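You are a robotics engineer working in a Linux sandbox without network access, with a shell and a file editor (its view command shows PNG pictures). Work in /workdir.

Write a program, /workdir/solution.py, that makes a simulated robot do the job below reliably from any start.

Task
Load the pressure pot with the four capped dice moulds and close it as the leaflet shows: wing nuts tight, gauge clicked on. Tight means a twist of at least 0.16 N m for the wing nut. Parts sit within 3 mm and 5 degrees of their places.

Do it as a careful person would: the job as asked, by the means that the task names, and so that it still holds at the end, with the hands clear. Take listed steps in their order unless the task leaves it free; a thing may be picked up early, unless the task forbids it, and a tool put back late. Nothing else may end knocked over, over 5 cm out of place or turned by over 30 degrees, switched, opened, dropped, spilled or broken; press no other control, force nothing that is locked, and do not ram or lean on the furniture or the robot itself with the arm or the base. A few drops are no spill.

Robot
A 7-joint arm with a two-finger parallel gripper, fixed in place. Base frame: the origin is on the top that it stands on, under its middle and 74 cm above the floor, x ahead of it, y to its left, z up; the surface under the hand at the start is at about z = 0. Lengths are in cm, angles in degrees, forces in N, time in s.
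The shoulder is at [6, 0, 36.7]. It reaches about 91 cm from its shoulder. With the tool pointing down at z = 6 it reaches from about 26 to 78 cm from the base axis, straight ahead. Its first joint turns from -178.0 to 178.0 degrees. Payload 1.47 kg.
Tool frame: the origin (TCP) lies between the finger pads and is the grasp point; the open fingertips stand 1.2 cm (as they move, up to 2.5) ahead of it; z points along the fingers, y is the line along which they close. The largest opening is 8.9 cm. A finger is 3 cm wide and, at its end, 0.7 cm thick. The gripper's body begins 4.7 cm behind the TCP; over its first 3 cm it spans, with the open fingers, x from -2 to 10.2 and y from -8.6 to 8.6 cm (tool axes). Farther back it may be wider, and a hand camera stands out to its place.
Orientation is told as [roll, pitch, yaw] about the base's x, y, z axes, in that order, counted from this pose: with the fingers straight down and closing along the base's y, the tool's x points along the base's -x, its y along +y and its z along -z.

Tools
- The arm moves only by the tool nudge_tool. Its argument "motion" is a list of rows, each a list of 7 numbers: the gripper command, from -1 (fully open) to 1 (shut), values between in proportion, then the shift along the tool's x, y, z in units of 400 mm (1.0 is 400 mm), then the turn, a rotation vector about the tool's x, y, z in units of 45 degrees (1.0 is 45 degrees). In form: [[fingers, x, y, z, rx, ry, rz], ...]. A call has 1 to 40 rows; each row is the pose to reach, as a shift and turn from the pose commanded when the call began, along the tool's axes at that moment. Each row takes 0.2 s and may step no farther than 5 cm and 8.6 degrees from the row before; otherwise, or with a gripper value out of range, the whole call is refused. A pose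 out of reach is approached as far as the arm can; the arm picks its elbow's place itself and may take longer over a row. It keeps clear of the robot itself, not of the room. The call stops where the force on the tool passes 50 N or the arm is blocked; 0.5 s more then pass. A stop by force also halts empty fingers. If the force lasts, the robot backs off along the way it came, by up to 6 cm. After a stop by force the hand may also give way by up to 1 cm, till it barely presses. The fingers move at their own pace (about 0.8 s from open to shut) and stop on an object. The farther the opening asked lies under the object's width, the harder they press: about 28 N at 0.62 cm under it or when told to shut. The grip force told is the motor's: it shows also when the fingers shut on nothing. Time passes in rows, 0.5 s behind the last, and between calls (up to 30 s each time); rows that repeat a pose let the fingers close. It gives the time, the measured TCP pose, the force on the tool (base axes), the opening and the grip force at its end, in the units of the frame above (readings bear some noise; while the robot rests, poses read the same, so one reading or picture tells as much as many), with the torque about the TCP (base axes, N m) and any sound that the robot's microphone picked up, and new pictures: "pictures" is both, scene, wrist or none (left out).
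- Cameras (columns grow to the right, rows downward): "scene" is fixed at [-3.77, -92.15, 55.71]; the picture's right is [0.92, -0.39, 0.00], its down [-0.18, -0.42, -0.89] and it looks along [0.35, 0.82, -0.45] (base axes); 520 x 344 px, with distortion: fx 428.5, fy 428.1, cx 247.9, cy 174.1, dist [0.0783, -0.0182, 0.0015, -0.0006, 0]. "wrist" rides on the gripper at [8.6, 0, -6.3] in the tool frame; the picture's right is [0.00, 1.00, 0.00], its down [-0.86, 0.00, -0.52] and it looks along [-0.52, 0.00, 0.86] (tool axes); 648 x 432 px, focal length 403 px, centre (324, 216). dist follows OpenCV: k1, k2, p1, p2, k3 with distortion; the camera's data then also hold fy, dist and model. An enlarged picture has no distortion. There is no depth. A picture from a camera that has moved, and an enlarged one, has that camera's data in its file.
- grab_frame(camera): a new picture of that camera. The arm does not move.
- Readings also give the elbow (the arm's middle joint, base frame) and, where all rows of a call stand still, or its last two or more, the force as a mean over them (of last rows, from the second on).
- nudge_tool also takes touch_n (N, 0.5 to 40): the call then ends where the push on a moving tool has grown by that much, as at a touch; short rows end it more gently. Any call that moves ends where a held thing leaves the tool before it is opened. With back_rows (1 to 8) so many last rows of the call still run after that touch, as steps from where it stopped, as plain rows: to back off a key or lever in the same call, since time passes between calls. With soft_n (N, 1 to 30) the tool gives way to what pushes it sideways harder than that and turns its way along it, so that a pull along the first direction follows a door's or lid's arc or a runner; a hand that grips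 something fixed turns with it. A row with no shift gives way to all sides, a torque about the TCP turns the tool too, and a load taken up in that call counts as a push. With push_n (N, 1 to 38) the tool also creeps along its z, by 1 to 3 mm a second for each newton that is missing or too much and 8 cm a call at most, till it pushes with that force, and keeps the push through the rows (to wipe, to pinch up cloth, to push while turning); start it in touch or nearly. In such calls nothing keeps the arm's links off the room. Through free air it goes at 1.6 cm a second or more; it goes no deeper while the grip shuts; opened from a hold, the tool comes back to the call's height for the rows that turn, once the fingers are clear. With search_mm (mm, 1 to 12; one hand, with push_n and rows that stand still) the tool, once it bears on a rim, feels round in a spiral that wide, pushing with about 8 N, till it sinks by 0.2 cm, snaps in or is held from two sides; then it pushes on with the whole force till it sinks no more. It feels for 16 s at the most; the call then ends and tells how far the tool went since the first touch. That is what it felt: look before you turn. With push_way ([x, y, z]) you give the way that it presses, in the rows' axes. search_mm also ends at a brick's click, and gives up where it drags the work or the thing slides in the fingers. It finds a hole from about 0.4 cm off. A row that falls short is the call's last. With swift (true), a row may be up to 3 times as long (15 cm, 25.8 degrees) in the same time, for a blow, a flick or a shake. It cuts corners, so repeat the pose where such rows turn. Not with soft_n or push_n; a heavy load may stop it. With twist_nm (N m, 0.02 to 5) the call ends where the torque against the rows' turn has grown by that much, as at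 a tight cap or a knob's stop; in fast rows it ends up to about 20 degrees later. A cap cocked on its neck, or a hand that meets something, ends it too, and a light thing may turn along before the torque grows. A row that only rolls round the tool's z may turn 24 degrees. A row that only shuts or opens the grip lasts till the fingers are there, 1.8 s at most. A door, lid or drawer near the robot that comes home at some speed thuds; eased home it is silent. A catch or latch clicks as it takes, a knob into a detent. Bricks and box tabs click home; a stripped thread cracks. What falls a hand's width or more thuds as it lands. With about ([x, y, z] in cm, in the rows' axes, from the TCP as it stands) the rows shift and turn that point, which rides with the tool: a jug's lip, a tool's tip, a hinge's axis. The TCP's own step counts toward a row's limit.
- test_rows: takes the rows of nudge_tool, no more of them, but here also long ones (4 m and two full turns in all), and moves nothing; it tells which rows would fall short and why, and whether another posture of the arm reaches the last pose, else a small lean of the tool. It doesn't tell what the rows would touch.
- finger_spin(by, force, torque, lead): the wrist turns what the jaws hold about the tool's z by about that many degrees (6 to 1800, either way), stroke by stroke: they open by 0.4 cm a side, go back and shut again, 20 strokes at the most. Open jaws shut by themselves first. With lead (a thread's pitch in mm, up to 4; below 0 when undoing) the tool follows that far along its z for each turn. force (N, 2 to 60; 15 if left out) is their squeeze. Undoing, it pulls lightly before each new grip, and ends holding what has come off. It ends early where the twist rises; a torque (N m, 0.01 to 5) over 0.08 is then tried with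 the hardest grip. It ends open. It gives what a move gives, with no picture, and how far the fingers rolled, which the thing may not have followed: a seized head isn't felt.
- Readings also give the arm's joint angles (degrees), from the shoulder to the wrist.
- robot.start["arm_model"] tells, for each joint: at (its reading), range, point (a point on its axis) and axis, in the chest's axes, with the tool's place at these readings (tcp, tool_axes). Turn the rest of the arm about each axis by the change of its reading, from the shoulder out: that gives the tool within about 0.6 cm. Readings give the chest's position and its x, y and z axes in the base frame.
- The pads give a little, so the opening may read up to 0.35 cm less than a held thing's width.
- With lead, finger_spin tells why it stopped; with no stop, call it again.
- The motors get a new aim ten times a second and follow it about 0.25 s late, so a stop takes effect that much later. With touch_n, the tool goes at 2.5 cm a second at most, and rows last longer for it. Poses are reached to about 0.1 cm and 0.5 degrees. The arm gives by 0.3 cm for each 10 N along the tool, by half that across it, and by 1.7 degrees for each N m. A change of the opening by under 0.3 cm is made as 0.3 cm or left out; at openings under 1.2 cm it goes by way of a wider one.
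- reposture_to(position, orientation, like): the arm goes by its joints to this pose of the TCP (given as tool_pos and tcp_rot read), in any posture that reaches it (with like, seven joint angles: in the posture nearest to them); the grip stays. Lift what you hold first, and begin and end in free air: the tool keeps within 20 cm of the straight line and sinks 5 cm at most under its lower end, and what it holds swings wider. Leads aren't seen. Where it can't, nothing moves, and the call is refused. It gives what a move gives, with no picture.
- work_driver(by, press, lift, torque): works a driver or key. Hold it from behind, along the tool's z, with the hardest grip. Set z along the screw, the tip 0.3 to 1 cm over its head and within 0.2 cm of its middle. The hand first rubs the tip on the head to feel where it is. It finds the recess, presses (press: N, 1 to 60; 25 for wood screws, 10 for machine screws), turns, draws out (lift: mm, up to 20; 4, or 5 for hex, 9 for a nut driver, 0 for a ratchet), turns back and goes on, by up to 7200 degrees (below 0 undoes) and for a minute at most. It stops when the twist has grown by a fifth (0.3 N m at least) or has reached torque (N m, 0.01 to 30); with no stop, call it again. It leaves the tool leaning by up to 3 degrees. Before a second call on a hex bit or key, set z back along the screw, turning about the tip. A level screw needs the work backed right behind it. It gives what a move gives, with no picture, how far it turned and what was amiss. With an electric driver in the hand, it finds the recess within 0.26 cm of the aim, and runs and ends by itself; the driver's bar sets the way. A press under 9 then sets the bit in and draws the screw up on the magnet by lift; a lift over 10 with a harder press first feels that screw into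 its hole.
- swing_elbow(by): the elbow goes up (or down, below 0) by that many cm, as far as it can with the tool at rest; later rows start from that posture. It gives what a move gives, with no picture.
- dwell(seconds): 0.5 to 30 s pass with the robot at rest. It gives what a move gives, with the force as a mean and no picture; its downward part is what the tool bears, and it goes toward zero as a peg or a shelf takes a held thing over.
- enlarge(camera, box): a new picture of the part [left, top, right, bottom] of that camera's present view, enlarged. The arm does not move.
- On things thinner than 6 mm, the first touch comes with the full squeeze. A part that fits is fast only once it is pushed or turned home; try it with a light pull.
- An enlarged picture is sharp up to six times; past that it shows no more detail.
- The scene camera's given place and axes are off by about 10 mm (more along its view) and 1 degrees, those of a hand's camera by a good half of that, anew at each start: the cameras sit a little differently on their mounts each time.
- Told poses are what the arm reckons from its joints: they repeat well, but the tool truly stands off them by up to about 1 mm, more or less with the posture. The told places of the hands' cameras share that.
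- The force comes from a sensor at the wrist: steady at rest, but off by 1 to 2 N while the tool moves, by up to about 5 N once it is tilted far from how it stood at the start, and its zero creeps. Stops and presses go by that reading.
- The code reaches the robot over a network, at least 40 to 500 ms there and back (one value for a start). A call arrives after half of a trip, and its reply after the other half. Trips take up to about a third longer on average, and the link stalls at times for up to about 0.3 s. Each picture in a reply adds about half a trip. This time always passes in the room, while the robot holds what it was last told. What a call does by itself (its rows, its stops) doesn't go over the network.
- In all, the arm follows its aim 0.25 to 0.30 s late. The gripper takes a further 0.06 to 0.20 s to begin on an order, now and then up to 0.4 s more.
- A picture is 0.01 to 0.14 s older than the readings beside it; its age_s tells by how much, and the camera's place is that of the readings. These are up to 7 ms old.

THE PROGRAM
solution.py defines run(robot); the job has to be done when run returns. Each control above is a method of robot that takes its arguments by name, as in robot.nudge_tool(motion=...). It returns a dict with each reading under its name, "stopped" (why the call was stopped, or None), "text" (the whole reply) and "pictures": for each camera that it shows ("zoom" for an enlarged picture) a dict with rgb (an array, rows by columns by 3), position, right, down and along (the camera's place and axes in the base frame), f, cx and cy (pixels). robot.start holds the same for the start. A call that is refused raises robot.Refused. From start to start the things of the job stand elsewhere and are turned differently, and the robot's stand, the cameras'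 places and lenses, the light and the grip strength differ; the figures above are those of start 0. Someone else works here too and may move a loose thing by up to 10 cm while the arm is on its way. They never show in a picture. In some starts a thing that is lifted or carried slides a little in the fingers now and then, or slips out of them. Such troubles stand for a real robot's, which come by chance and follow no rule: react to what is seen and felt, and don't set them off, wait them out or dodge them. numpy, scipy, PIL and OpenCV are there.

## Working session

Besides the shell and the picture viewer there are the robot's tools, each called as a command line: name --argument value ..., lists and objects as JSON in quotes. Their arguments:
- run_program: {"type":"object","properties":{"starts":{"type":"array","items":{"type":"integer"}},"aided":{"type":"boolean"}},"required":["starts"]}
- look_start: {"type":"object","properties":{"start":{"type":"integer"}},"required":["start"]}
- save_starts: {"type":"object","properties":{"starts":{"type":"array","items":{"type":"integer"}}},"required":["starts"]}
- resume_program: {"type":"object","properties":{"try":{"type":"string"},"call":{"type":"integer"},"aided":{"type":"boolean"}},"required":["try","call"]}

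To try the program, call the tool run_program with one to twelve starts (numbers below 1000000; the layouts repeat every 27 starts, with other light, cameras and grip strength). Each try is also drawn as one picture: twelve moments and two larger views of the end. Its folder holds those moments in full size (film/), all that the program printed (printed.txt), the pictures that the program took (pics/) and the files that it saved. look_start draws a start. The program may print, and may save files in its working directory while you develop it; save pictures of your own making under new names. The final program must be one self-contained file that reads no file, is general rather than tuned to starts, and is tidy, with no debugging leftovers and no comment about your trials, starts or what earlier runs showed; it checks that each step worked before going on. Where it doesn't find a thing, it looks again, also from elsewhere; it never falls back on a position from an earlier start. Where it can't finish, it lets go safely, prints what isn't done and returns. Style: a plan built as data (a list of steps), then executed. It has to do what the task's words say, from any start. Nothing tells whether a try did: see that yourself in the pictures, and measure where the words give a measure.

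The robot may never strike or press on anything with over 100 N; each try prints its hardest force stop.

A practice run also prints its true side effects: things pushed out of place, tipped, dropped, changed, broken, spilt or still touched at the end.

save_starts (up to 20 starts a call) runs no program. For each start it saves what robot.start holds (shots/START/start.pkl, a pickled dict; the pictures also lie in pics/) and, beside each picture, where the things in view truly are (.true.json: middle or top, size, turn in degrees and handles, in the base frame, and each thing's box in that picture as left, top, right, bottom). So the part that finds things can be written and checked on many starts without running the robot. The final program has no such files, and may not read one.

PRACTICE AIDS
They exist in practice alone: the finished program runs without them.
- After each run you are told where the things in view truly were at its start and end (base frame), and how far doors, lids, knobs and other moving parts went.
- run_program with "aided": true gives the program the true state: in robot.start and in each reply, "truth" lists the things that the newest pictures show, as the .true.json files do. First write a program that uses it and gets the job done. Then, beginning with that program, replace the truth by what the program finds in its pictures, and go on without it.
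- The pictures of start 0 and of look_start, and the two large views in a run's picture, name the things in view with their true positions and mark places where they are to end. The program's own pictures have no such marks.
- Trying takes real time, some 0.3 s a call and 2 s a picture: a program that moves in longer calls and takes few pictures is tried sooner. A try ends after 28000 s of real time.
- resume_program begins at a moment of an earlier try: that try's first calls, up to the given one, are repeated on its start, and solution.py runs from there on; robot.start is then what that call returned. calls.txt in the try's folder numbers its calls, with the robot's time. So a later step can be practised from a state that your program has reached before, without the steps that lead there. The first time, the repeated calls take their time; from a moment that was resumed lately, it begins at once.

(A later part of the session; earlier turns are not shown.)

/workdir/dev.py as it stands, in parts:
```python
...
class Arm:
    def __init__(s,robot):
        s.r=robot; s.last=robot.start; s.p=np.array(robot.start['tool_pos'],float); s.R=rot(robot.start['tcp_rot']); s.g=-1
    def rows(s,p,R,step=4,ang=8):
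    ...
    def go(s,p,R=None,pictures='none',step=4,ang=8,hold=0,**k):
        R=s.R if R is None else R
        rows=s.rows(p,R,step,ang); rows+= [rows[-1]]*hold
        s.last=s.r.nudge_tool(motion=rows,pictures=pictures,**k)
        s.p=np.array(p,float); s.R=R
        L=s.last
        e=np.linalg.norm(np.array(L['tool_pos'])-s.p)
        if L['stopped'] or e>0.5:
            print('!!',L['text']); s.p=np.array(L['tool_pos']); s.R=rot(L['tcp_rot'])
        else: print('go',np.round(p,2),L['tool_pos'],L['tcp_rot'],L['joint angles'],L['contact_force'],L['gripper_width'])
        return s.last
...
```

```bash
mkdir -p /workdir/src; cd /workdir/src; cat > a_head.py <<'E'
"""Loads the pressure pot with its four capped dice moulds and closes it as the leaflet shows.

Lengths are in cm and angles in degrees; a pose is a 4 x 4 matrix in the base frame.
Things are found by fitting the edges of their shapes to pictures from the wrist camera.
"""
import itertools
from dataclasses import dataclass, field
from functools import lru_cache

import cv2
import numpy as np
from scipy.spatial import ConvexHull
from scipy.spatial.transform import Rotation

X, Y, Z = np.eye(3)


class Trouble(Exception):
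    """A step did not work out."""


# ---------------------------------------------------------------- poses

def shift(x=0.0, y=0.0, z=0.0):
    pose = np.eye(4)
    pose[:3, 3] = x, y, z
    return pose


def turn(axis, angle):
    pose = np.eye(4)
    pose[:3, :3] = cv2.Rodrigues(np.radians(angle) * np.asarray(axis, float))[0]
    return pose


def placed(pose, position):
    pose = pose.copy()
    pose[:3, 3] = position
    return pose


def inverse(pose):
    back = np.eye(4)
    back[:3, :3] = pose[:3, :3].T
    back[:3, 3] = -pose[:3, :3].T @ pose[:3, 3]
    return back


def apply(pose, points):
    return np.asarray(points, float) @ pose[:3, :3].T + pose[:3, 3]


def unit(vector):
    return vector / np.maximum(np.linalg.norm(vector, axis=-1, keepdims=True), 1e-9)


def wrap(angle, period=360.0):
    return (angle + period / 2) % period - period / 2


def bearing(vector):
    return float(np.degrees(np.arctan2(vector[1], vector[0])))


def angle_between(a, b):
    return float(np.degrees(np.arccos(np.clip(unit(a) @ unit(b), -1, 1))))


def tilt_of(pose):
    return angle_between(pose[:3, 2], Z)


def turn_vector(pose):
    return Rotation.from_matrix(pose[:3, :3]).as_rotvec(degrees=True)


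def righting(axis, toward=Z):
    """The shortest turn that brings one direction to another."""
    about = np.cross(axis, toward)
    return turn(unit(about) if np.linalg.norm(about) > 1e-6 else X, angle_between(axis, toward))


def upright(pose):
    return placed(righting(pose[:3, 2]) @ pose, pose[:3, 3])


def apart(a, b):
    """The level distance between two poses."""
    return float(np.linalg.norm(a[:2, 3] - b[:2, 3]))


DOWN = turn(Y, 180)

E
cat > b_shapes.py <<'E'

# ---------------------------------------------------------------- shapes

SKIN = 0.03


@dataclass
class Tube:
    """An upright cylinder, hollow if it has a bore."""
    radius: float
    low: float
    high: float
    bore: float = 0.0
    at: tuple = (0.0, 0.0)

    def gap(self, points):
        r = np.hypot(points[..., 0] - self.at[0], points[..., 1] - self.at[1])
        side = np.maximum(r - self.radius, self.bore - r) if self.bore else r - self.radius
        end = np.maximum(points[..., 2] - self.high, self.low - points[..., 2])
        return np.hypot(np.maximum(side, 0), np.maximum(end, 0)) + np.minimum(np.maximum(side, end), 0)

    def hides(self, points, rays):
        start, way = points[:, :2] - self.at, rays[:, :2]
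        a, b = np.maximum((way * way).sum(1), 1e-9), (start * way).sum(1)

        def span(radius):
            root = np.sqrt(np.maximum(b * b - a * ((start * start).sum(1) - radius ** 2), 0))
            return (-b - root) / a, (-b + root) / a

        rise = np.where(np.abs(rays[:, 2]) < 1e-9, 1e-9, rays[:, 2])
        ends = (self.low + SKIN - points[:, 2]) / rise, (self.high - SKIN - points[:, 2]) / rise
        enter, leave = span(self.radius - SKIN)
        enter = np.maximum(np.maximum(enter, np.minimum(*ends)), 0)
        leave = np.minimum(np.minimum(leave, np.maximum(*ends)), 1)
        hit = enter < leave
        if self.bore:
            first, last = span(self.bore + SKIN)
            hit &= (enter < first) | (leave > last)
        return hit

    def skin(self):
        angles = np.linspace(0, 2 * np.pi, max(8, int(5 * self.radius)), endpoint=False)
        return np.array([(self.at[0] + self.radius * np.cos(a), self.at[1] + self.radius * np.sin(a), z)
                         for a in angles for z in (self.low, self.high)])


class Hull:
    """The convex body round some corners."""

    def __init__(self, corners):
        self.corners = np.array(corners, float)
        self.planes = np.unique(ConvexHull(self.corners).equations.round(6), axis=0)

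    def gap(self, points):
        return (points @ self.planes[:, :3].T + self.planes[:, 3]).max(-1)

    def hides(self, points, rays):
        height = points @ self.planes[:, :3].T + self.planes[:, 3] + SKIN
        rate = rays @ self.planes[:, :3].T
        at = -height / np.where(np.abs(rate) < 1e-9, 1e-9, rate)
        return np.where(rate < 0, at, 0).max(1).clip(0) < np.where(rate >= 0, at, 1).min(1).clip(None, 1)

    def skin(self):
        return self.corners


def box(xs, ys, zs):
    return Hull(list(itertools.product(xs, ys, zs)))


def outline(corners):
    return list(zip(corners, corners[1:] + corners[:1]))


@dataclass(eq=False)
class Shape:
    """A kind of thing, with its origin in the middle of its foot: its bodies and the edges that show."""
    name: str
    solids: list
    circles: list = field(default_factory=list)
    walls: list = field(default_factory=list)
    lines: list = field(default_factory=list)
    period: float = 0.0
    pitch: float = 0.15

    def __post_init__(self):
        self.skin = np.vstack([solid.skin() for solid in self.solids])
        self.height = self.skin[:, 2].max()
        self.middle = np.array([0, 0, self.height / 2])
        self.radius = np.linalg.norm(self.skin - self.middle, axis=1).max()
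        points, ways = [np.zeros((0, 3))], [np.zeros((0, 3))]
        for radius, z, at in self.circles:
            count = int(np.clip(2 * np.pi * radius / self.pitch, 24, 120))
            a = np.linspace(0, 2 * np.pi, count, endpoint=False)
            points.append(np.c_[at[0] + radius * np.cos(a), at[1] + radius * np.sin(a), np.full(count, z)])
            ways.append(np.c_[-np.sin(a), np.cos(a), np.zeros(count)])
        for a, b in self.lines:
            self._add_line(points, ways, np.array(a, float), np.array(b, float))
        self._points, self._ways = np.vstack(points), np.vstack(ways)

    def _add_line(self, points, ways, a, b):
        count = max(2, int(np.linalg.norm(b - a) / self.pitch))
        points.append(a + np.outer((np.arange(count) + 0.5) / count, b - a))
        ways.append(np.tile(unit(b - a), (count, 1)))

    def edges(self, eye):
        """Points on the edges that an eye at this place sees, and the edges' directions there."""
        points, ways = [self._points], [self._ways]
        for radius, low, high, at in self.walls:
            to_eye = eye[:2] - at
            if np.linalg.norm(to_eye) > 1.5 * radius:
                swing = np.arccos(radius / np.linalg.norm(to_eye))
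                for a in np.arctan2(to_eye[1], to_eye[0]) + np.array([-swing, swing]):
                    x, y = at[0] + radius * np.cos(a), at[1] + radius * np.sin(a)
                    self._add_line(points, ways, np.array([x, y, low]), np.array([x, y, high]))
        points, ways = np.vstack(points), np.vstack(ways)
        rays = eye - points
        seen = ~self.hides(points, rays) & (np.abs((unit(rays) * ways).sum(1)) < 0.93)
        return points[seen], ways[seen]

    def hides(self, points, rays):
        return np.any([solid.hides(points, rays) for solid in self.solids], axis=0)

    def gap(self, points):
        return np.min([solid.gap(points) for solid in self.solids], axis=0)


@dataclass(eq=False)
class Thing:
    shape: Shape
    pose: np.ndarray
    score: float = 0.0
    seated: bool = False

    @property
    def middle(self):
        return apply(self.pose, self.shape.middle)

    def gap(self, points):
        return self.shape.gap(apply(inverse(self.pose), points))

    def hides(self, points, eye):
        back = inverse(self.pose)
        points = apply(back, points)
        return self.shape.hides(points, apply(back, eye) - points)


def diagonals(radius):
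    return [(radius * np.cos(a), radius * np.sin(a)) for a in np.radians([45, 135, 225, 315])]


MID = (0.0, 0.0)
STUDS = diagonals(9.15)
RINGS = diagonals(4.4)
POT_FLOOR, POT_FLANGE, POT_GASKET, STUD_TOP, POT_BORE = 0.4, 7.6, 7.75, 9.9, 7.3
CARRIER_FLOOR, RING_TOP = 0.35, 1.1
CAP_PLUG = 0.6
COVER_TOP, BLOCK_TOP, BLOCK_HALF = 0.6, 3.6, 1.35
HUB_RADIUS, HUB_TOP = 0.84, 1.1
WING = [(0.8, 0.33), (1.82, 0.87), (2.02, 1.97), (1.88, 2.2), (1.27, 2.2), (0.78, 1.12)]
LABEL = [(-3.5, -4.55, COVER_TOP), (3.5, -4.55, COVER_TOP), (3.5, -6.65, COVER_TOP), (-3.5, -6.65, COVER_TOP)]
RESIN = [(0.87, 0, 2.3), (0, 0.87, 2.3), (-0.87, 0, 2.3), (0, -0.87, 2.3)]

POT = Shape(
    "pot",
    [Tube(7.65, 0, POT_GASKET - 0.1, POT_BORE), Tube(7.65, 0, POT_FLOOR), Tube(10.3, 7.0, POT_FLANGE, POT_BORE)]
    + [Tube(0.4, POT_FLANGE, STUD_TOP, at=at) for at in STUDS],
    circles=[(10.3, POT_FLANGE, MID), (8.0, POT_GASKET, MID), (7.5, POT_GASKET, MID)]
    + [(0.4, STUD_TOP - 0.1, at) for at in STUDS],
    walls=[(0.4, POT_FLANGE + 0.1, STUD_TOP - 0.1, at) for at in STUDS], period=90, pitch=0.12)
CARRIER = Shape(
    "carrier",
    [Tube(7.15, 0, CARRIER_FLOOR), Tube(0.5, 0, 4.8), Tube(0.9, 4.8, 6.4)]
    + [Tube(2.33, 0, RING_TOP, 2.1, at) for at in RINGS],
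    circles=[(7.15, CARRIER_FLOOR, MID), (0.9, 6.3, MID), (0.9, 4.8, MID)]
    + [(radius, RING_TOP, at) for at in RINGS for radius in (2.1, 2.33)],
    walls=[(0.9, 4.8, 6.3, MID), (0.5, 0.6, 4.7, MID)], period=90, pitch=0.25)
MOULD = Shape(
    "mould", [Tube(2.0, 0, 2.3), Tube(2.0, 0, 3.0, 1.45)],
    circles=[(2.0, 3.0, MID), (1.54, 3.0, MID), (2.0, 0.05, MID)],
    walls=[(2.0, 0.1, 2.9, MID)], lines=outline(RESIN), period=90)
CAP = Shape(
    "cap", [Tube(2.0, CAP_PLUG, 1.8), Tube(1.38, 0, CAP_PLUG + 0.1)],
    circles=[(2.0, 1.75, MID), (2.0, CAP_PLUG, MID), (1.38, 0.05, MID)], walls=[(2.0, CAP_PLUG, 1.75, MID)])
COVER = Shape(
    "cover",
    [Tube(10.3, 0, COVER_TOP), box((-BLOCK_HALF, BLOCK_HALF), (-BLOCK_HALF, BLOCK_HALF), (0, BLOCK_TOP)),
     box((-3.6, 3.6), (-0.5, 0.5), (1.15, 2.15)), Tube(0.45, 0, 4.9)],
    circles=[(10.3, COVER_TOP, MID), (0.45, 4.8, MID)] + [(0.45, COVER_TOP, at) for at in STUDS],
    walls=[(0.45, BLOCK_TOP + 0.1, 4.8, MID)],
    lines=outline(LABEL) + outline([(x, y, BLOCK_TOP) for x, y in diagonals(BLOCK_HALF * 2 ** 0.5)]),
    period=360, pitch=0.2)
NUT = Shape(
    "wing nut",
    [Tube(HUB_RADIUS, 0, HUB_TOP, 0.42)]
    + [Hull([(side * x, y, z) for x, z in WING for y in (-0.19, 0.19)]) for side in (-1, 1)],
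    circles=[(HUB_RADIUS, 0.03, MID), (HUB_RADIUS, HUB_TOP - 0.03, MID), (0.48, 0.0, MID), (0.48, HUB_TOP, MID)],
    walls=[(HUB_RADIUS, 0.05, HUB_TOP - 0.05, MID)],
    lines=[line for side in (-1, 1) for y in (-0.19, 0.19)
           for line in outline([(side * x, y, z) for x, z in WING])[:-1]],
    period=180, pitch=0.12)
GAUGE = Shape(
    "gauge", [Tube(2.2, 1.9, 3.8), Tube(1.2, 0, 2.0)],
    circles=[(1.95, 3.8, MID), (2.2, 3.65, MID), (2.2, 1.9, MID), (1.2, 0.05, MID)],
    walls=[(2.2, 1.9, 3.65, MID), (1.2, 0.1, 1.3, MID)])

STAND = Thing(Shape("robot's stand", [box((-13.5, 12.6), (-16.3, 20.5), (6.8, 10)), Tube(11.5, 0, 7),
                                      Tube(6.4, 10, 11.2, at=(6, 0)), Tube(5.2, 10, 26, at=(6, 0)),
                                      Tube(3.0, 10, 120, at=(-11, 13))]), np.eye(4))
TABLE = Thing(Shape("table", [box((-150, 150), (-150, 150), (-50, 0))]), np.eye(4))

FULL_OPEN = 8.88


def tip_reach(opening):
    """How far the fingertips stand ahead of the TCP: they swing on links as they close."""
    return float(np.sqrt(5.5 ** 2 - (opening / 2 - 0.89) ** 2) - 2.95)


@lru_cache(maxsize=None)
def hand_shape(opening):
    """The gripper in the tool frame, with points all over its surface as its skin."""
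    half, tip = opening / 2, tip_reach(opening)
    knuckle = np.interp(opening, (0, 1.8, 4.4, 8.9), (5.3, 5.9, 7.0, 8.6))
    level = np.interp(opening, (0, 1.8, 4.4, 8.9), (-3.2, -3.4, -4.0, -6.2))
    blocks = []
    for side in (-1, 1):
        for width, section in (
                (1.5, [(half, tip - 3.85), (half, tip), (half + 0.7, tip - 3.85), (half + 0.7, tip)]),
                (1.0, [(half + 0.7, tip - 4), (half + 0.7, tip - 0.9), (half + 1.35, tip - 4), (half + 1.35, tip - 0.9)]),
                (1.45, [(min(half, 2.0), -4.6), (half + 0.4, tip - 3.6), (3.2, -4.6), (half + 1.7, tip - 3.9)]),
                (1.05, [(half + 1, tip - 4.6), (half + 1.3, tip - 3.4), (half + 2.6, tip - 6.3), (half + 3.6, tip - 5.3)]),
                (0.65, [(4.6, level - 3), (half + 3.3, tip - 5.1), (5.4, level - 3), (knuckle, level)])):
            blocks.append(([(x, side * y, z) for x in (-width, width) for y, z in section], 0.45))
    blocks.append(([(x * w, y, z) for x in (-1, 1) for y in (-4.9, 4.9) for w, z in ((3.7, -15), (2.4, -4.5))], 1.0))
    blocks.append((list(itertools.product((-5.6, -3.0), (-1.7, 1.7), (-11.6, -7.9))), 1.0))
    blocks.append(([(x, y, z) for y in (-1.3, 1.3) for x, z in ((7.5, -7.3), (9.6, -6.0), (8.8, -9.4), (10.9, -8.1))], 0.9))
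    blocks.append(([(x, y, z) for y in (-0.8, 0.8) for x, z in ((3, -11.7), (8.1, -8.2), (3, -13.1), (8.8, -9.3))], 0.9))
    skin = []
    for corners, pitch in blocks:
        cube = np.reshape(corners, (2, 2, 2, 3))
        counts = [2 + int(np.linalg.norm(np.diff(cube, axis=axis), axis=-1).max() / pitch) for axis in range(3)]
        weights = [np.linspace((1, 0), (0, 1), count) for count in counts]
        lattice = np.einsum("ia,jb,kc,abcd->ijkd", *weights, cube)
        inner = np.zeros(counts, bool)
        inner[1:-1, 1:-1, 1:-1] = True
        skin.append(lattice[~inner])
    shape = Shape("hand", [Hull(corners) for corners, _ in blocks[:11]])
    shape.skin = np.vstack(skin)
    return shape


def hand_at(pose, opening):
    return Thing(hand_shape(round(float(np.clip(opening, 0, FULL_OPEN)), 1)), pose)


def clearance(points, things):
    """The least distance from these points to any of the things, at most 5 cm."""
    least = 5.0
    low, high = points.min(0), points.max(0)
    for thing in things:
        middle = thing.middle
        if np.linalg.norm(middle - middle.clip(low, high)) - thing.shape.radius < least:
            least = min(least, float(thing.gap(points).min()))
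    return least

E
cat > c_kin.py <<'E'

# ---------------------------------------------------------------- the arm's kinematics

SHOULDER = np.array([6.0, 0.0, 36.7])
UPPER_ARM = np.array([5.25, 0.0, 29.3])
FOREARM = np.array([7.75, 0.0, -34.25])
WRIST = np.array([7.6, 0.0, -24.68])
LIMITS = np.array([(-175, 175), (-116, 118), (-175, 175), (-3, 181), (-175, 175), (-95, 178), (-175, 175)], float)
FLANGE = np.diag([1.0, -1.0, -1.0])


def turns(axis, angles):
    return Rotation.from_rotvec(np.outer(angles, axis), degrees=True).as_matrix()


def forward(joints):
    """The tool's poses for rows of joint angles, and balls (middles, radii) that cover the arm's links."""
    q = np.atleast_2d(joints).T
    upper = turns(Z, q[0]) @ turns(Y, q[1]) @ turns(Z, q[2])
    fore = upper @ turns(Y, q[3] - 180)
    hand = fore @ turns(Z, -q[4]) @ turns(Y, q[5])
    elbow = SHOULDER + upper @ UPPER_ARM
    wrist = elbow + fore @ FOREARM
    poses = np.tile(np.eye(4), (q.shape[1], 1, 1))
    poses[:, :3, :3] = hand @ turns(Z, -q[6]) @ FLANGE
    poses[:, :3, 3] = wrist + hand @ WRIST
    balls = [elbow] + [wrist + fore[:, :, 2] * up for up in (24, 16, 8, 0)]
    balls += [wrist + hand @ np.array([7.6, 0, z]) for z in (0, -7.5)]
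    return poses, np.stack(balls, 1), np.array([7.0, 5.5, 6.0, 6.5, 6.0, 5.0, 4.5])


def postures(pose, step=3.0):
    """All the joint angles that give this pose of the tool, in steps of the last joint."""
    last = np.arange(-174, 174.1, step)
    hand = pose[:3, :3] @ FLANGE @ turns(Z, last)
    line = pose[:3, 3] - hand @ WRIST - SHOULDER
    upper_length, fore_length = np.linalg.norm(UPPER_ARM), np.linalg.norm(FOREARM)
    cosine = ((line * line).sum(1) - upper_length ** 2 - fore_length ** 2) / (2 * upper_length * fore_length)
    near = np.abs(cosine) < 1
    if not near.any():
        return np.zeros((0, 7))
    last, hand, line = last[near], hand[near], unit(line[near])
    bend = np.degrees(np.arccos(cosine[near])) - bearing(FOREARM[::-2]) + bearing(UPPER_ARM[::-2])
    fold = turns(Y, bend)
    own = unit(UPPER_ARM + fold @ FOREARM)
    side, across = unit(np.cross(Z, line)), np.broadcast_to(Y, own.shape)
    flat = np.stack([line, side, np.cross(line, side)], -1) @ np.stack([own, across, np.cross(own, across)], 1)
    fore, hinge = (flat @ fold)[:, :, 2], hand[:, :, 1]
    c = (fore * line).sum(1) * (line * hinge).sum(1)
    a, b = (fore * hinge).sum(1) - c, (np.cross(line, fore) * hinge).sum(1)
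    ratio = -c / np.maximum(np.hypot(a, b), 1e-9)
    found = []
    for branch in (1, -1):
        swivel = np.arctan2(b, a) + branch * np.arccos(ratio.clip(-1, 1))
        upper = Rotation.from_rotvec(line * swivel[:, None]).as_matrix() @ flat
        rest = (upper @ fold).transpose(0, 2, 1) @ hand
        fifth = np.degrees(np.arctan2(rest[:, 0, 1], rest[:, 1, 1]))
        sixth = np.degrees(np.arctan2(-rest[:, 2, 0], rest[:, 2, 2]))
        for sign in (1, -1):
            first = np.degrees(np.arctan2(sign * upper[:, 1, 2], sign * upper[:, 0, 2]))
            second = sign * np.degrees(np.arccos(upper[:, 2, 2].clip(-1, 1)))
            third = np.degrees(np.arctan2(sign * upper[:, 2, 1], -sign * upper[:, 2, 0]))
            found.append(np.stack([first, second, third, bend + 180, fifth, sixth, last], 1)[np.abs(ratio) < 1])
    found = np.vstack(found)
    return found[((found > LIMITS[:, 0] + 1) & (found < LIMITS[:, 1] - 1)).all(1)]

E
cat > /workdir/build.sh <<'E'
#!/bin/bash
# lib.py = all sources; solution.py = lib + optional experiment file
cd /workdir; cat src/[a-z]_*.py > lib.py
if [ -n "$1" ]; then cat lib.py src/DEBUG.py "$1" > solution.py; else cp lib.py solution.py; fi
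E
chmod +x /workdir/build.sh; cd /workdir; ./build.sh; python3 - <<'E'
from lib import *
import time
T=shift(20,6.5,11)@turn(Z,200)@DOWN
t=time.time(); q=postures(T); print(len(q),time.time()-t, np.abs(forward(q)[0]-T).max())
print(len(hand_shape(4.4).skin), [round(tip_reach(w),2) for w in (8.88,5.8,4.44,3.12,1.8,0)])
t=time.time(); P,W=NUT.edges(np.array([5,5,20.])); print(len(P),time.time()-t)
E
```

```text
120 0.0021762847900390625 1.2967404927621828e-13
2522 [1.25, 2.17, 2.39, 2.51, 2.55, 2.48]
151 0.00112152099609375
```

```bash
cd /workdir/src; cat > d_fit.py <<'E'

# ---------------------------------------------------------------- fitting shapes to pictures

class View:
    """A picture from the wrist camera. The mount is the camera's true pose within its told pose."""

    def __init__(self, picture, hand, mount):
        self.rgb = np.ascontiguousarray(picture["rgb"])
        self.told = np.eye(4)
        self.told[:3] = np.transpose([picture[key] for key in ("right", "down", "along", "position")])
        self.told[:3, :3] = Rotation.from_matrix(self.told[:3, :3]).as_matrix()
        self.focal, self.centre = picture["f"], np.array([picture["cx"], picture["cy"]]) - 0.5
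        self.size = np.array(self.rgb.shape[1::-1])
        self.hand, self.mount = hand, mount
        self._slopes = {}

    @property
    def camera(self):
        return self.told @ self.mount

    @property
    def eye(self):
        return self.camera[:3, 3]

    def project(self, points):
        local = apply(inverse(self.camera), points)
        return self.centre + self.focal * local[..., :2] / np.maximum(local[..., 2:], 1e-3)

    def ray(self, pixels):
        flat = (np.asarray(pixels, float) - self.centre) / self.focal
        return np.concatenate([flat, np.ones_like(flat[..., :1])], -1) @ self.camera[:3, :3].T

    def at_height(self, pixels, z):
        ray = self.ray(pixels)
        return self.eye + ray * (z - self.eye[2]) / np.minimum(ray[..., 2:], -1e-3)

    def scale(self, point):
        """Pixels per cm at a point."""
        return self.focal / max(apply(inverse(self.camera), point)[2], 1.0)

    def within(self, pixels, margin=3):
        return ((pixels > margin) & (pixels < self.size - 1 - margin)).all(-1)

    def slopes(self, blur):
        """The colour gradients along the columns and rows, in units of the picture's grain."""
        if blur not in self._slopes:
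            smooth = cv2.GaussianBlur(np.sqrt(self.rgb.astype(np.float32) + 16), (0, 0), blur)
            slopes = [cv2.Sobel(smooth, cv2.CV_32F, *order) for order in ((1, 0), (0, 1))]
            grain = np.median(np.linalg.norm(slopes[0][::3, ::3], axis=2)) + 0.12 / blur
            self._slopes[blur] = [slope / grain for slope in slopes]
        return self._slopes[blur]

    def edge_maps(self, shrink):
        """For each of eight directions, how much each pixel of a shrunk picture looks like an edge across it."""
        if ("maps", shrink) not in self._slopes:
            gx, gy = self.slopes(1.2)
            xx, xy, yy = (gx * gx).sum(2), (gx * gy).sum(2), (gy * gy).sum(2)
            strength = np.sqrt(np.hypot(xx - yy, 2 * xy))
            strength = strength ** 2 / (strength ** 2 + 16)
            direction = np.arctan2(2 * xy, xx - yy)
            reach = np.ones((shrink | 1, shrink | 1), np.uint8)
            maps = []
            for k in range(8):
                match = strength * np.maximum(np.cos(direction - k * np.pi / 4), 0) ** 2
                maps.append(cv2.GaussianBlur(cv2.dilate(match, reach), (0, 0), 0.4 * shrink)[::shrink, ::shrink])
            self._slopes["maps", shrink] = np.array(maps, np.float32)
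        return self._slopes["maps", shrink]

    def edges(self, thing, blockers):
        """The thing's edge points that show: their places, their pixels and the normals there."""
        points, ways = thing.shape.edges(apply(inverse(thing.pose), self.eye))
        points, ways = apply(thing.pose, points), ways @ thing.pose[:3, :3].T
        pixels = self.project(points)
        keep = self.within(pixels)
        for other in blockers:
            if other is not thing and keep.any() and self._in_line(other, thing):
                keep[keep] = ~other.hides(points[keep], self.eye)
        along = unit(self.project(points + 0.01 * ways) - pixels)
        return points[keep], pixels[keep], along[keep, ::-1] * (1, -1)

    def _in_line(self, other, thing):
        line = thing.middle - self.eye
        nearest = self.eye + line * np.clip((other.middle - self.eye) @ line / (line @ line), 0, 1)
        return np.linalg.norm(other.middle - nearest) < other.shape.radius + thing.shape.radius

    def seek(self, pixels, normals, reach):
        """How far along each normal the best edge lies, and how clear it is."""
        offsets = np.linspace(-reach, reach, 2 * int(np.ceil(min(reach, 9) * 2)) + 1)
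        tangents = normals[:, ::-1] * (-1, 1)
        across, along = 0, 0
        for aside in (-1.5, 0, 1.5):
            grid = ((pixels + aside * tangents)[:, None] + offsets[:, None] * normals[:, None]).astype(np.float32)
            gx, gy = (cv2.remap(slope, grid, None, cv2.INTER_LINEAR) for slope in self.slopes(1.0))
            across = across + (gx * normals[:, :1, None] + gy * normals[:, 1:, None]) / 3
            along = along + (gx * tangents[:, :1, None] + gy * tangents[:, 1:, None]) / 3
        strength = np.linalg.norm(across, axis=2)
        pure = np.maximum(strength - 1.2 * np.linalg.norm(along, axis=2), 0)
        clear = pure ** 2 / (pure ** 2 + 6)
        peak = np.zeros(strength.shape, bool)
        peak[:, 1:-1] = (strength[:, 1:-1] >= strength[:, :-2]) & (strength[:, 1:-1] > strength[:, 2:])
        merit = peak * clear * strength ** 0.25 * np.exp(-(offsets / reach) ** 2)
        rows, best = np.arange(len(pixels)), merit.argmax(1).clip(1, len(offsets) - 2)
        before, top, after = (strength[rows, best + k] for k in (-1, 0, 1))
        part = (0.5 * (after - before) / np.maximum(2 * top - before - after, 1e-6)).clip(-0.5, 0.5)
        return offsets[best] + part * (offsets[1] - offsets[0]), (clear * peak)[rows, best]


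FREE = (3, 3, 3, 40, 40, 40)
STANDING = (3, 3, 0.02, 0.05, 0.05, 40)


def refine(thing, views, blockers=(), leeway=FREE, reaches=(0.25, 0.18, 0.12, 0.08, 0.06, 0.06), mount=False):
    """Pulls the thing's pose (and the camera's mount, if asked) onto the edges in the views.

    The leeway says how far it may shift along and turn about the base's axes. Sets the thing's score:
    the share of its edges that were found.
    """
    stiffness = 1 / np.r_[leeway[:3], np.radians(leeway[3:]), np.array([0.6] * 3 + [0.012] * 3) * (mount or 1e-6)] ** 2
    moved, thing.score = np.zeros(12), 0.0
    for reach in reaches:
        rows, misses, weights, found, total = [], [], [], 0.0, 0
        for view in views:
            points, pixels, normals = view.edges(thing, [*blockers, view.hand])
            if len(points) < 10:
                continue
            scale = view.scale(thing.middle)
            offsets, clear = view.seek(pixels, normals, max(reach * scale, 2.5))
            local = apply(inverse(view.camera), points)
            pull = np.c_[normals, -(normals * local[:, :2]).sum(1) / local[:, 2]] * view.focal / local[:, 2:] / scale
            push = pull @ view.camera[:3, :3].T
            rows.append(np.c_[push, np.cross(points - thing.middle, push), -pull, -np.cross(local, pull)])
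            misses.append(offsets / scale)
            weights.append(clear / (0.03 + 0.5 / scale) ** 2 / max(1, len(points) / 60))
            found += (clear * np.exp(-(offsets / max(1.5, 0.05 * scale)) ** 2)).sum()
            total += len(points)
        if not rows:
            break
        rows, misses, weights = np.vstack(rows), np.concatenate(misses), np.concatenate(weights)
        step = np.zeros(12)
        for _ in range(4):
            trust = weights / (1 + ((misses - rows @ step) / (0.4 * reach)) ** 2)
            step = np.linalg.solve(rows.T @ (rows * trust[:, None]) + np.diag(stiffness),
                                   rows.T @ (trust * misses) - stiffness * moved)
        moved += step
        middle = thing.middle
        thing.pose = shift(*middle + step[:3]) @ turn(step[3:6], np.degrees(1)) @ shift(*-middle) @ thing.pose
        if mount:
            views[0].mount[:] = views[0].mount @ placed(turn(step[9:], np.degrees(1)), step[6:9])
        thing.score = found / total
    return thing


def sweep(thing, view, blockers, span):
    """Slides the thing's outline over the picture, up to span cm: how well it fits at best, and where."""
    scale = view.scale(thing.middle)
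    shrink = max(1, int(round(0.09 * scale)))
    maps = view.edge_maps(shrink)
    _, pixels, normals = view.edges(thing, blockers)
    if len(pixels) < 15:
        return 0.0, view.project(thing.middle)
    pad = int(np.ceil(span * scale / shrink))
    if ("padded", shrink, pad) not in view._slopes:
        padded = np.pad(maps, ((0, 0), (pad, pad + 1), (pad, pad + 1)))
        view._slopes["padded", shrink, pad] = np.lib.stride_tricks.sliding_window_view(padded, (2 * pad + 1,) * 2, (1, 2))
    cells = np.round(pixels / shrink).astype(int)
    bins = np.round(np.arctan2(normals[:, 1], normals[:, 0]) * 8 / np.pi).astype(int) % 8
    fits = view._slopes["padded", shrink, pad][bins, cells[:, 1], cells[:, 0]].mean(0)
    row, column = np.unravel_index(fits.argmax(), fits.shape)
    return float(fits[row, column]), view.project(thing.middle) + shrink * (np.array([column, row]) - pad)


def meeting_point(views, pixels, guess):
    """Where the rays through these pixels meet; the guess settles what they leave open."""
    normal, total = np.diag([1e-4, 1e-4, 0.02]), np.array([1e-4, 1e-4, 0.02]) * guess
    for view, pixel in zip(views, pixels):
        ray = unit(view.ray(pixel))
        across = np.eye(3) - np.outer(ray, ray)
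        normal, total = normal + across, total + across @ view.eye
    return np.linalg.solve(normal, total)


def locate(shape, views, middle, attitudes, blockers=(), span=1.0, leeway=FREE, tries=3):
    """The best fit of a shape whose middle is near a point and whose attitude is near one of those given."""
    ranked = []
    for attitude in attitudes:
        thing = Thing(shape, placed(attitude, middle - attitude[:3, :3] @ shape.middle))
        fits, pixels = zip(*(sweep(thing, view, [*blockers, view.hand] if len(attitudes) < 40 else [], span)
                             for view in views))
        spot = meeting_point(views, pixels, middle)
        if leeway[2] < 0.1:
            spot = np.mean([view.at_height(pixel, middle[2]) for view, pixel in zip(views, pixels)], axis=0)
        thing.pose[:3, 3] += spot - middle
        astray = max(np.linalg.norm(view.project(spot) - pixel) / view.scale(spot) for view, pixel in zip(views, pixels))
        ranked.append((np.mean(fits) - 0.1 * min(astray, 2), thing))
    ranked.sort(key=lambda entry: -entry[0])
    return max((refine(thing, views, blockers, leeway) for _, thing in ranked[:tries]), key=lambda thing: thing.score)

E
cat > e_arm.py <<'E'

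# ---------------------------------------------------------------- moving the arm

COLUMN = Thing(Shape("arm's column", [Tube(6.0, 10, 44, at=(6, 0))]), np.eye(4))


def strain(joints):
    """A cost for postures near the joints' ends, with the elbow low, or with the wrist or shoulder in line."""
    room = np.minimum(joints - LIMITS[:, 0], LIMITS[:, 1] - joints) * (1, 1, 1, 3, 1, 1, 0.7)
    cost = (12 / (room + 2)).sum(1) + np.maximum(55 - forward(joints)[1][:, 0, 2], 0) / 25
    for bend, twist in ((5, 4), (1, 2)):
        cost += 0.6 * np.exp(-(joints[:, bend] / 12) ** 2) * np.sin(np.radians(joints[:, twist])) ** 4
    return cost + (np.abs(joints[:, 2]) > 115)


def link_clearance(joints, things):
    """For each row of joint angles, the least distance from the arm's links to the things."""
    _, balls, radii = forward(joints)
    gaps = [(thing.gap(balls) - radii).min(1) for thing in things]
    return np.min(gaps + [(COLUMN.gap(balls[:, 4:]) - radii[4:]).min(1) + 1], axis=0)


def chains(poses, things):
    """Ways to pass through poses that lie close together without changing posture: costs and joint angles."""
    costs = ways = None
    for pose in poses:
        joints = postures(pose)
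        if len(joints):
            joints = joints[link_clearance(joints, things) > 0.3]
        if not len(joints):
            return np.zeros(0), np.zeros((0, len(poses), 7))
        if ways is None:
            costs, ways = strain(joints), joints[:, None]
        else:
            jump = np.abs(joints[:, None] - ways[:, -1]).max(2)
            through = costs + (jump / 30) ** 2
            best = through.argmin(1)
            costs = strain(joints) + through.min(1)
            ways = np.concatenate([ways[best], joints[:, None]], 1)
    order = costs.argsort()
    order = order[np.abs(np.diff(ways[order], axis=1)).max(axis=(1, 2), initial=0) < 50]
    return costs[order] / len(poses), ways[order]


class Arm:
    """The robot's controls, in terms of poses."""

    def __init__(self, robot):
        self.robot = robot
        self.mount = np.eye(4)
        self.held = None
        self.asked = FULL_OPEN
        self.random = np.random.default_rng(0)
        self._read(robot.start)

    def _read(self, reply):
        self.reply = reply
        attitude = Rotation.from_euler("xyz", reply["tcp_rot"], degrees=True).as_matrix()
        self.pose = shift(*reply["tool_pos"])
        self.pose[:3, :3] = attitude @ DOWN[:3, :3]
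        self.joints = np.array(reply["joint angles"], float)
        self.opening = reply["gripper_width"]
        self.force = np.array(reply["contact_force"], float)
        return reply

    def rows(self, goal, step=4.0, swing=8.0):
        change = inverse(self.pose) @ goal
        offset, angles = change[:3, 3], turn_vector(change)
        count = int(np.clip(np.ceil(max(np.linalg.norm(offset) / step, np.linalg.norm(angles) / swing)), 1, 36))
        return [self.row(offset * k / count, angles * k / count) for k in range(1, count + 1)]

    def row(self, offset=(0, 0, 0), angles=(0, 0, 0)):
        fingers = np.clip(1 - 2 * self.asked / FULL_OPEN, -1, 1)
        return [float(value) for value in (fingers, *np.divide(offset, 40), *np.divide(angles, 45))]

    def run(self, rows, **options):
        return self._read(self.robot.nudge_tool(motion=rows, pictures="none", **options))

    def move(self, goal, step=4.0, **options):
        rows = self.rows(goal, step)
        return self.run(rows, **options)

    def settle(self, goal):
        """Moves to a pose close by and takes up what the arm falls short."""
        for _ in range(3):
            change = inverse(self.pose) @ goal
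            if np.linalg.norm(change[:3, 3]) < 0.04 and np.linalg.norm(turn_vector(change)) < 0.3:
                break
            self.move(goal, 1.5)

    def can_move(self, *goals):
        return not self.robot.test_rows(motion=[self.rows(goal, 400, 720)[0] for goal in goals]).get("would fall short")

    def fingers(self, opening):
        self.asked = float(np.clip(opening, 0, FULL_OPEN))
        return self.run([self.row()] * 3)

    def view(self):
        picture = self.robot.grab_frame(camera="wrist")["pictures"]["wrist"]
        return View(picture, hand_at(self.pose, self.opening), self.mount)

    def close_up(self, points, margin=0.8):
        """A view enlarged round some points."""
        frame = self.robot.start["pictures"]["wrist"]
        view = View(frame, None, self.mount)
        view.told = self.pose @ self.camera_in_hand()
        pixels = view.project(points)
        low, high = pixels.min(0), pixels.max(0)
        size = (high - low + 2 * margin * view.scale(np.mean(points, 0))) / view.size
        size = np.clip(size.max(), 1 / 5, 1) * view.size
        if size[0] > 0.85 * view.size[0]:
            return self.view()
        corner = ((low + high - size) / 2).clip(0, view.size - size)
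        reply = self.robot.enlarge(camera="wrist", box=[int(value) for value in (*corner, *corner + size)])
        return View(reply["pictures"]["zoom"], hand_at(self.pose, self.opening), self.mount)

    @lru_cache
    def camera_in_hand(self):
        start = Arm(self.robot)
        return inverse(start.pose) @ View(self.robot.start["pictures"]["wrist"], None, self.mount).told

    def body(self):
        """Points on the hand and on what it holds, in the tool frame."""
        points = hand_at(self.pose, max(self.opening, self.asked)).shape.skin[::3]
        return np.vstack([points, apply(self.held.pose, self.held.shape.skin)]) if self.held else points

    def _way_cost(self, stations, things, margin):
        """The cost of a way through joint space; endless if it comes too near anything."""
        legs = [np.linspace(a, b, 2 + int(np.abs(b - a).max() / 4)) for a, b in zip(stations, stations[1:])]
        joints = np.vstack(legs)
        poses, body = forward(joints)[0], self.body()
        ends = [stations[0], stations[-1]]
        if link_clearance(joints, things).min() < min(1.0, link_clearance(np.array(ends), things).min()) - 0.3:
            return np.inf
        gaps = [clearance(apply(pose, body), things + [COLUMN]) for pose in poses[[0, -1]]]
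        for index in self.random.permutation(len(poses)):
            travel = np.linalg.norm(poses[[0, -1], :3, 3] - poses[index, :3, 3], axis=1)
            if clearance(apply(poses[index], body), things + [COLUMN]) < min(margin, *(gaps + 0.2 * travel - 0.3)):
                return np.inf
        cost = sum(np.abs(b - a).max() for a, b in zip(stations, stations[1:])) / 100
        if self.held:
            cost += max(tilt_of(pose @ self.held.pose) for pose in poses) / 20 + poses[:, 2, 3].max() / 15
        return cost

    def plan_way(self, goal, things, margin=2.5):
        """Stations in joint space that lead to the goal clear of the things, or None."""
        ends = forward([self.joints, goal])[0]
        best, way = self._way_cost([self.joints, goal], things, margin), [goal]
        if best < np.inf and (not self.held or np.abs(goal - self.joints).max() < 30):
            return way
        options = []
        for height in (17, 22, 28, 36):
            stations = []
            for share in np.linspace(0, 1, 5):
                joints = self.joints + share * (goal - self.joints)
                pose = forward(joints)[0][0]
                if self.held:
                    lean = righting((pose @ self.held.pose)[:3, 2])
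                    pose = placed(lean @ pose, pose[:3, 3])
                pose[2, 3] = max(height, ends[0, 2, 3] + share * (ends[1, 2, 3] - ends[0, 2, 3]))
                near = postures(pose)
                if len(near):
                    stations.append(near[np.argmin(np.linalg.norm(near - joints, axis=1) + 10 * strain(near))])
            options += [stations[1:-1], stations] + ([[stations[0], stations[-1]]] if stations else [])
        for attempt in range(160):
            if attempt >= len(options) + 20 and best < np.inf:
                break
            if attempt < len(options):
                stations = options[attempt]
            else:
                shares = np.sort(self.random.uniform(0.1, 0.9, 1 + attempt % 2))
                stations = self.joints + np.outer(shares, goal - self.joints)
                stations += self.random.normal(0, 12 + attempt / 6, stations.shape) + (0, -8, 0, -8, 0, 0, 0)
                stations = list(stations.clip(LIMITS[:, 0] + 4, LIMITS[:, 1] - 4))
            cost = self._way_cost([self.joints, *stations, goal], things, margin) + 0.05 * len(stations)
            if cost < best:
                best, way = cost, [*stations, goal]
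        return way if best < np.inf else None

    def travel(self, goal, things):
        """Goes to these joint angles through free air; says whether it got there."""
        way = self.plan_way(goal, things)
        if way is None:
            return False
        for station in way:
            count = int(np.ceil(np.abs(station - self.joints).max() / 70 + 1e-6))
            for joints in np.linspace(self.joints, station, count + 1)[1:]:
                pose = forward(joints)[0][0]
                angles = Rotation.from_matrix(pose[:3, :3] @ DOWN[:3, :3].T).as_euler("xyz", degrees=True)
                try:
                    reply = self.robot.reposture_to(position=pose[:3, 3].tolist(), orientation=angles.tolist(),
                                                    like=joints.tolist())
                except self.robot.Refused:
                    return False
                if self._read(reply)["stopped"]:
                    return False
        return True

    def go(self, poses, things, then=None):
        """Travels to the first pose, in a posture from which it can go on straight through the others."""
        costs, ways = chains(poses, things)
        costs = costs + np.abs(ways[:, 0] - self.joints).max(1, initial=0) / 150
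        if then is not None and len(then):
            costs = costs + np.abs(ways[:, :1] - then).max(2).min(1) / 100
        for _ in range(4):
            if not np.isfinite(costs).any():
                break
            joints = ways[costs.argmin(), 0]
            if self.travel(joints, things) and (len(poses) == 1 or self.can_move(*poses[1:])):
                return True
            costs[np.abs(ways[:, 0] - joints).max(1) < 20] = np.inf
        return False

    def aim(self, point, distance, heading, lean):
        """The tool's pose in which the camera looks at a point, along a heading and leaning from straight down."""
        camera = self.camera_in_hand() @ self.mount
        attitude = turn(Z, heading) @ turn(Y, angle_between(camera[:3, 2], Z) - lean) @ DOWN
        return placed(attitude, point - attitude[:3, :3] @ (camera[:3, 3] + distance * camera[:3, 2]))

E
cat > DEBUG.py <<'E'

import pickle, time
_T0 = time.time()
def log(*a):
    print(f"[{time.time()-_T0:.0f}]", *[np.round(x, 2).tolist() if isinstance(x, np.ndarray) else round(x, 2) if isinstance(x, float) else x for x in a], flush=True)
def dump_view(v):
    return dict(rgb=v.rgb, told=v.told, focal=v.focal, centre=v.centre, hand=v.hand.pose, opening=[k/10 for k in range(90) if hand_shape(k/10) is v.hand.shape][:1])
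E
cat > /workdir/x_collect.py <<'E'

def run(robot):
    arm = Arm(robot); out = dict(cal=[], survey=[], nuts=[], round=[])
    truth = {}
    def note(r):
        for t in r.get('truth', []): truth[(t['name'], tuple(np.round(t['centre'], 0)))] = t
    note(robot.start)
    def snap():
        r = robot.grab_frame(camera='wrist'); note(r)
        return dict(pic=r['pictures']['wrist'], pose=arm.pose.copy(), opening=arm.opening, joints=arm.joints.copy())
    def zoom(c, rad):
        v = arm.close_up(np.array(c) + rad * np.vstack([np.eye(3), -np.eye(3)]))
        pic = dict(rgb=v.rgb, right=v.told[:3, 0], down=v.told[:3, 1], along=v.told[:3, 2], position=v.told[:3, 3], f=v.focal, cx=v.centre[0] + .5, cy=v.centre[1] + .5)
        return dict(pic=pic, pose=arm.pose.copy(), opening=arm.opening, joints=arm.joints.copy())
    high = [TABLE, STAND, Thing(Shape('low', [box((-100, 100), (-100, 100), (0, 27))]), np.eye(4))]
    for az in (-120, -80, -40, 0, 40, 80):
        P = apply(shift(6) @ turn(Z, az), (37, 0, 0))
        ok = arm.go([arm.aim(P, 58, az + 180, 8)], high)
        log('survey', az, ok, arm.joints)
        if ok: out['survey'].append(snap())
    T = list(truth.values())
    pot = [t for t in T if t['name'] == 'pressure pot'][0]
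    F = shift(*pot['centre'][:2]) @ turn(Z, pot['yaw'] + 90)
    room = [TABLE, STAND, Thing(Shape('back', [Hull([(x, y, z) for y in (-90, 90) for x, z in ((22, 0), (34, 28), (60, 28), (60, 0))]), box((42, 60), (-90, 90), (0, 120))]), F),
            Thing(POT, F @ shift(0, 0, 1)), Thing(Shape('low', [box((-100, 100), (-100, 100), (0, 6))]), np.eye(4))]
    C = np.array([*pot['centre'][:2], 8.6]); az = bearing(C - SHOULDER)
    for h, d, lean in ((180, 30, 25), (100, 28, 35), (260, 28, 35), (130, 26, 10), (230, 26, 10), (180, 27, 50)):
        ok = arm.go([arm.aim(C, d, az + h, lean)], room); log('cal', h, ok, arm.joints)
        if ok: out['cal'].append(snap())
    for t in T:
        if t['name'] == 'wing nut' or (t.get('tilt', 0) > 5):
            C = np.array(t['centre']); az = bearing(C - SHOULDER); got = []
            for pair in (((150, 20), (150, 45), (130, 60), (100, 20), (20, 20)), ((220, 40), (220, 60), (260, 40), (300, 40))):
                for h, lean in pair:
                    pose = arm.aim(C, 24, az + h, lean); eye = (pose @ arm.camera_in_hand())[:3, 3]
                    if STAND.hides(C + np.array([[0, 0, 1.2], [1.5, 1.5, 1], [-1.5, 1.5, 1]]), eye).any(): continue
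                    if clearance(apply(pose, arm.body()), room) > 1 and arm.go([pose], room):
                        got.append(zoom(C, 3)); break
            log(t['name'], t['centre'], len(got))
            out['nuts' if t['name'] == 'wing nut' else 'round'].append((t, got))
    out['truth'] = T
    pickle.dump(out, open('data.pkl', 'wb'))
E
cd /workdir; ./build.sh x_collect.py
```

```text
(no output)
```

run_program --starts '[0]' --aided true

```text
start 0: the program ran to its end; ended at 88 s after 53 calls; force stops 0; side effects: none; picture: runs/008_start0/film.png
truly, at the start (base frame, cm): mould carrier middle [22.5, 21.0, 4.2], turned -90.0 degrees; dice mould middle [18.5, 39.5, 2.5], turned 90.0 degrees; mould cap middle [37.5, 39.5, 1.9], turned 90.0 degrees; dice mould middle [18.5, 32.1, 2.5], turned 90.0 degrees; mould cap middle [33.7, 46.9, 0.9], turned 66.0 degrees; dice mould middle [26.0, 39.5, 2.5], turned 90.0 degrees; mould cap middle [44.7, 34.1, 1.9], turned -40.0 degrees; dice mould middle [28.2, 33.4, 2.5], turned 135.0 degrees; mould cap middle [41.1, 2.6, 1.9], turned -138.0 degrees; pot cover middle [42.8, -37.9, 3.5], turned 91.0 degrees; wing nut middle [9.1, -14.2, 1.1], turned 66.0 degrees; wing nut middle [24.7, -34.6, 2.1], turned -49.0 degrees; wing nut middle [8.3, -26.2, 1.1], turned 103.0 degrees; wing nut middle [20.4, -42.9, 2.1], turned -58.0 degrees; pressure gauge middle [33.6, -17.0, 2.9], turned 106.0 degrees; pressure pot middle [26.5, 0.0, 6.0], turned -90.0 degrees
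truly, at the end (base frame, cm): mould carrier middle [22.5, 21.0, 4.2], turned -90.0 degrees; dice mould middle [18.5, 39.5, 2.5], turned 90.0 degrees; mould cap middle [37.5, 39.5, 1.9], turned 90.0 degrees; dice mould middle [18.5, 32.1, 2.5], turned 90.0 degrees; mould cap middle [33.7, 46.9, 0.9], turned 66.0 degrees; dice mould middle [26.0, 39.5, 2.5], turned 90.0 degrees; mould cap middle [44.7, 34.1, 1.9], turned -40.0 degrees; dice mould middle [28.2, 33.4, 2.5], turned 135.0 degrees; mould cap middle [41.1, 2.6, 1.9], turned -138.0 degrees; pot cover middle [42.8, -37.9, 3.5], turned 91.0 degrees; wing nut middle [9.1, -14.2, 1.1], turned 66.0 degrees; wing nut middle [24.7, -34.6, 2.1], turned -49.0 degrees; wing nut middle [8.3, -26.2, 1.1], turned 103.0 degrees; wing nut middle [20.4, -42.9, 2.1], turned -58.0 degrees; pressure gauge middle [33.6, -17.0, 2.9], turned 106.0 degrees
[4] survey -120 True [-100.3, -35.1, -14.2, 129.7, -11.8, 61.8, 9.8]
[6] survey -80 True [-78.1, -33.9, -1.4, 130.1, -1.0, 60.4, 0.9]
[8] survey -40 True [-56.0, -34.7, 12.0, 129.8, 9.7, 61.5, -7.4]
[10] survey 0 True [-56.7, -46.6, 36.6, 127.7, 37.0, 72.1, -30.1]
[14] survey 40 True [21.7, -34.9, 13.5, 129.8, 11.2, 61.5, -8.9]
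[15] survey 80 True [39.2, -40.0, 28.6, 128.7, 25.5, 65.9, -20.4]
[17] cal 180 True [3.6, -50.1, -3.6, 164.6, -2.9, 59.6, 2.4]
[19] cal 100 True [-10.1, -46.9, -10.7, 165.7, -5.1, 62.5, 65.4]
[22] cal 260 True [64.8, -59.4, -40.5, 163.1, -37.7, 76.4, -26.1]
[26] cal 130 True [77.2, -30.0, -30.4, 160.7, 137.0, -58.4, -51.9]
[33] cal 230 True [-76.8, -30.1, 30.1, 161.0, -137.2, -58.4, 51.8]
[37] cal 180 True [-3.2, -7.1, 3.3, 140.5, 0.5, 65.5, -0.6]
[42] wing nut [9.1, -14.2, 1.1] 2
[49] wing nut [24.7, -34.6, 2.1] 2
[54] wing nut [8.3, -26.2, 1.1] 2
[58] wing nut [20.4, -42.9, 2.1] 2
```

```bash
cd /workdir; cat > off.py <<'E'
import pickle,glob,sys,time
from lib import *
np.set_printoptions(precision=2,suppress=True,linewidth=220)
def mk(d,mount): return View(d['pic'],hand_at(d['pose'],d['opening']),mount)
def sheet(ims,cols,sc=1.0,name='m'):
    h,w=ims[0].shape[:2]; w,h=int(w*sc),int(h*sc); M=np.zeros((h*((len(ims)+cols-1)//cols),w*cols,3),np.uint8)
    for i,x in enumerate(ims): M[h*(i//cols):h*(i//cols+1),w*(i%cols):w*(i%cols+1)]=cv2.resize(x,(w,h),interpolation=cv2.INTER_AREA if sc<1 else cv2.INTER_CUBIC)
    cv2.imwrite(f'/workdir/pics/{name}.png',M[...,::-1])
def draw(v,things,blockers=(),col=(0,255,0),im=None):
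    im=v.rgb.copy() if im is None else im
    for t in things:
        for p in v.edges(t,[*blockers,v.hand])[1]: cv2.circle(im,tuple(np.round(p*16).astype(int)),10,col,-1,cv2.LINE_AA,4)
    return im
def datas():
    out={}
    for f in sorted(glob.glob('/workdir/runs/*/data.pkl')): out[int(f.split('start')[1].split('/')[0])]=f
    return out
def load(s): return pickle.load(open(datas()[s],'rb'))
E
python3 - <<'E'
from off import *
D=load(0)
sheet([d['pic']['rgb'] for d in D['survey']+D['cal']+[x for t,g in D['nuts'] for x in g]],4,0.7)
E
```

```text
(no output)
```

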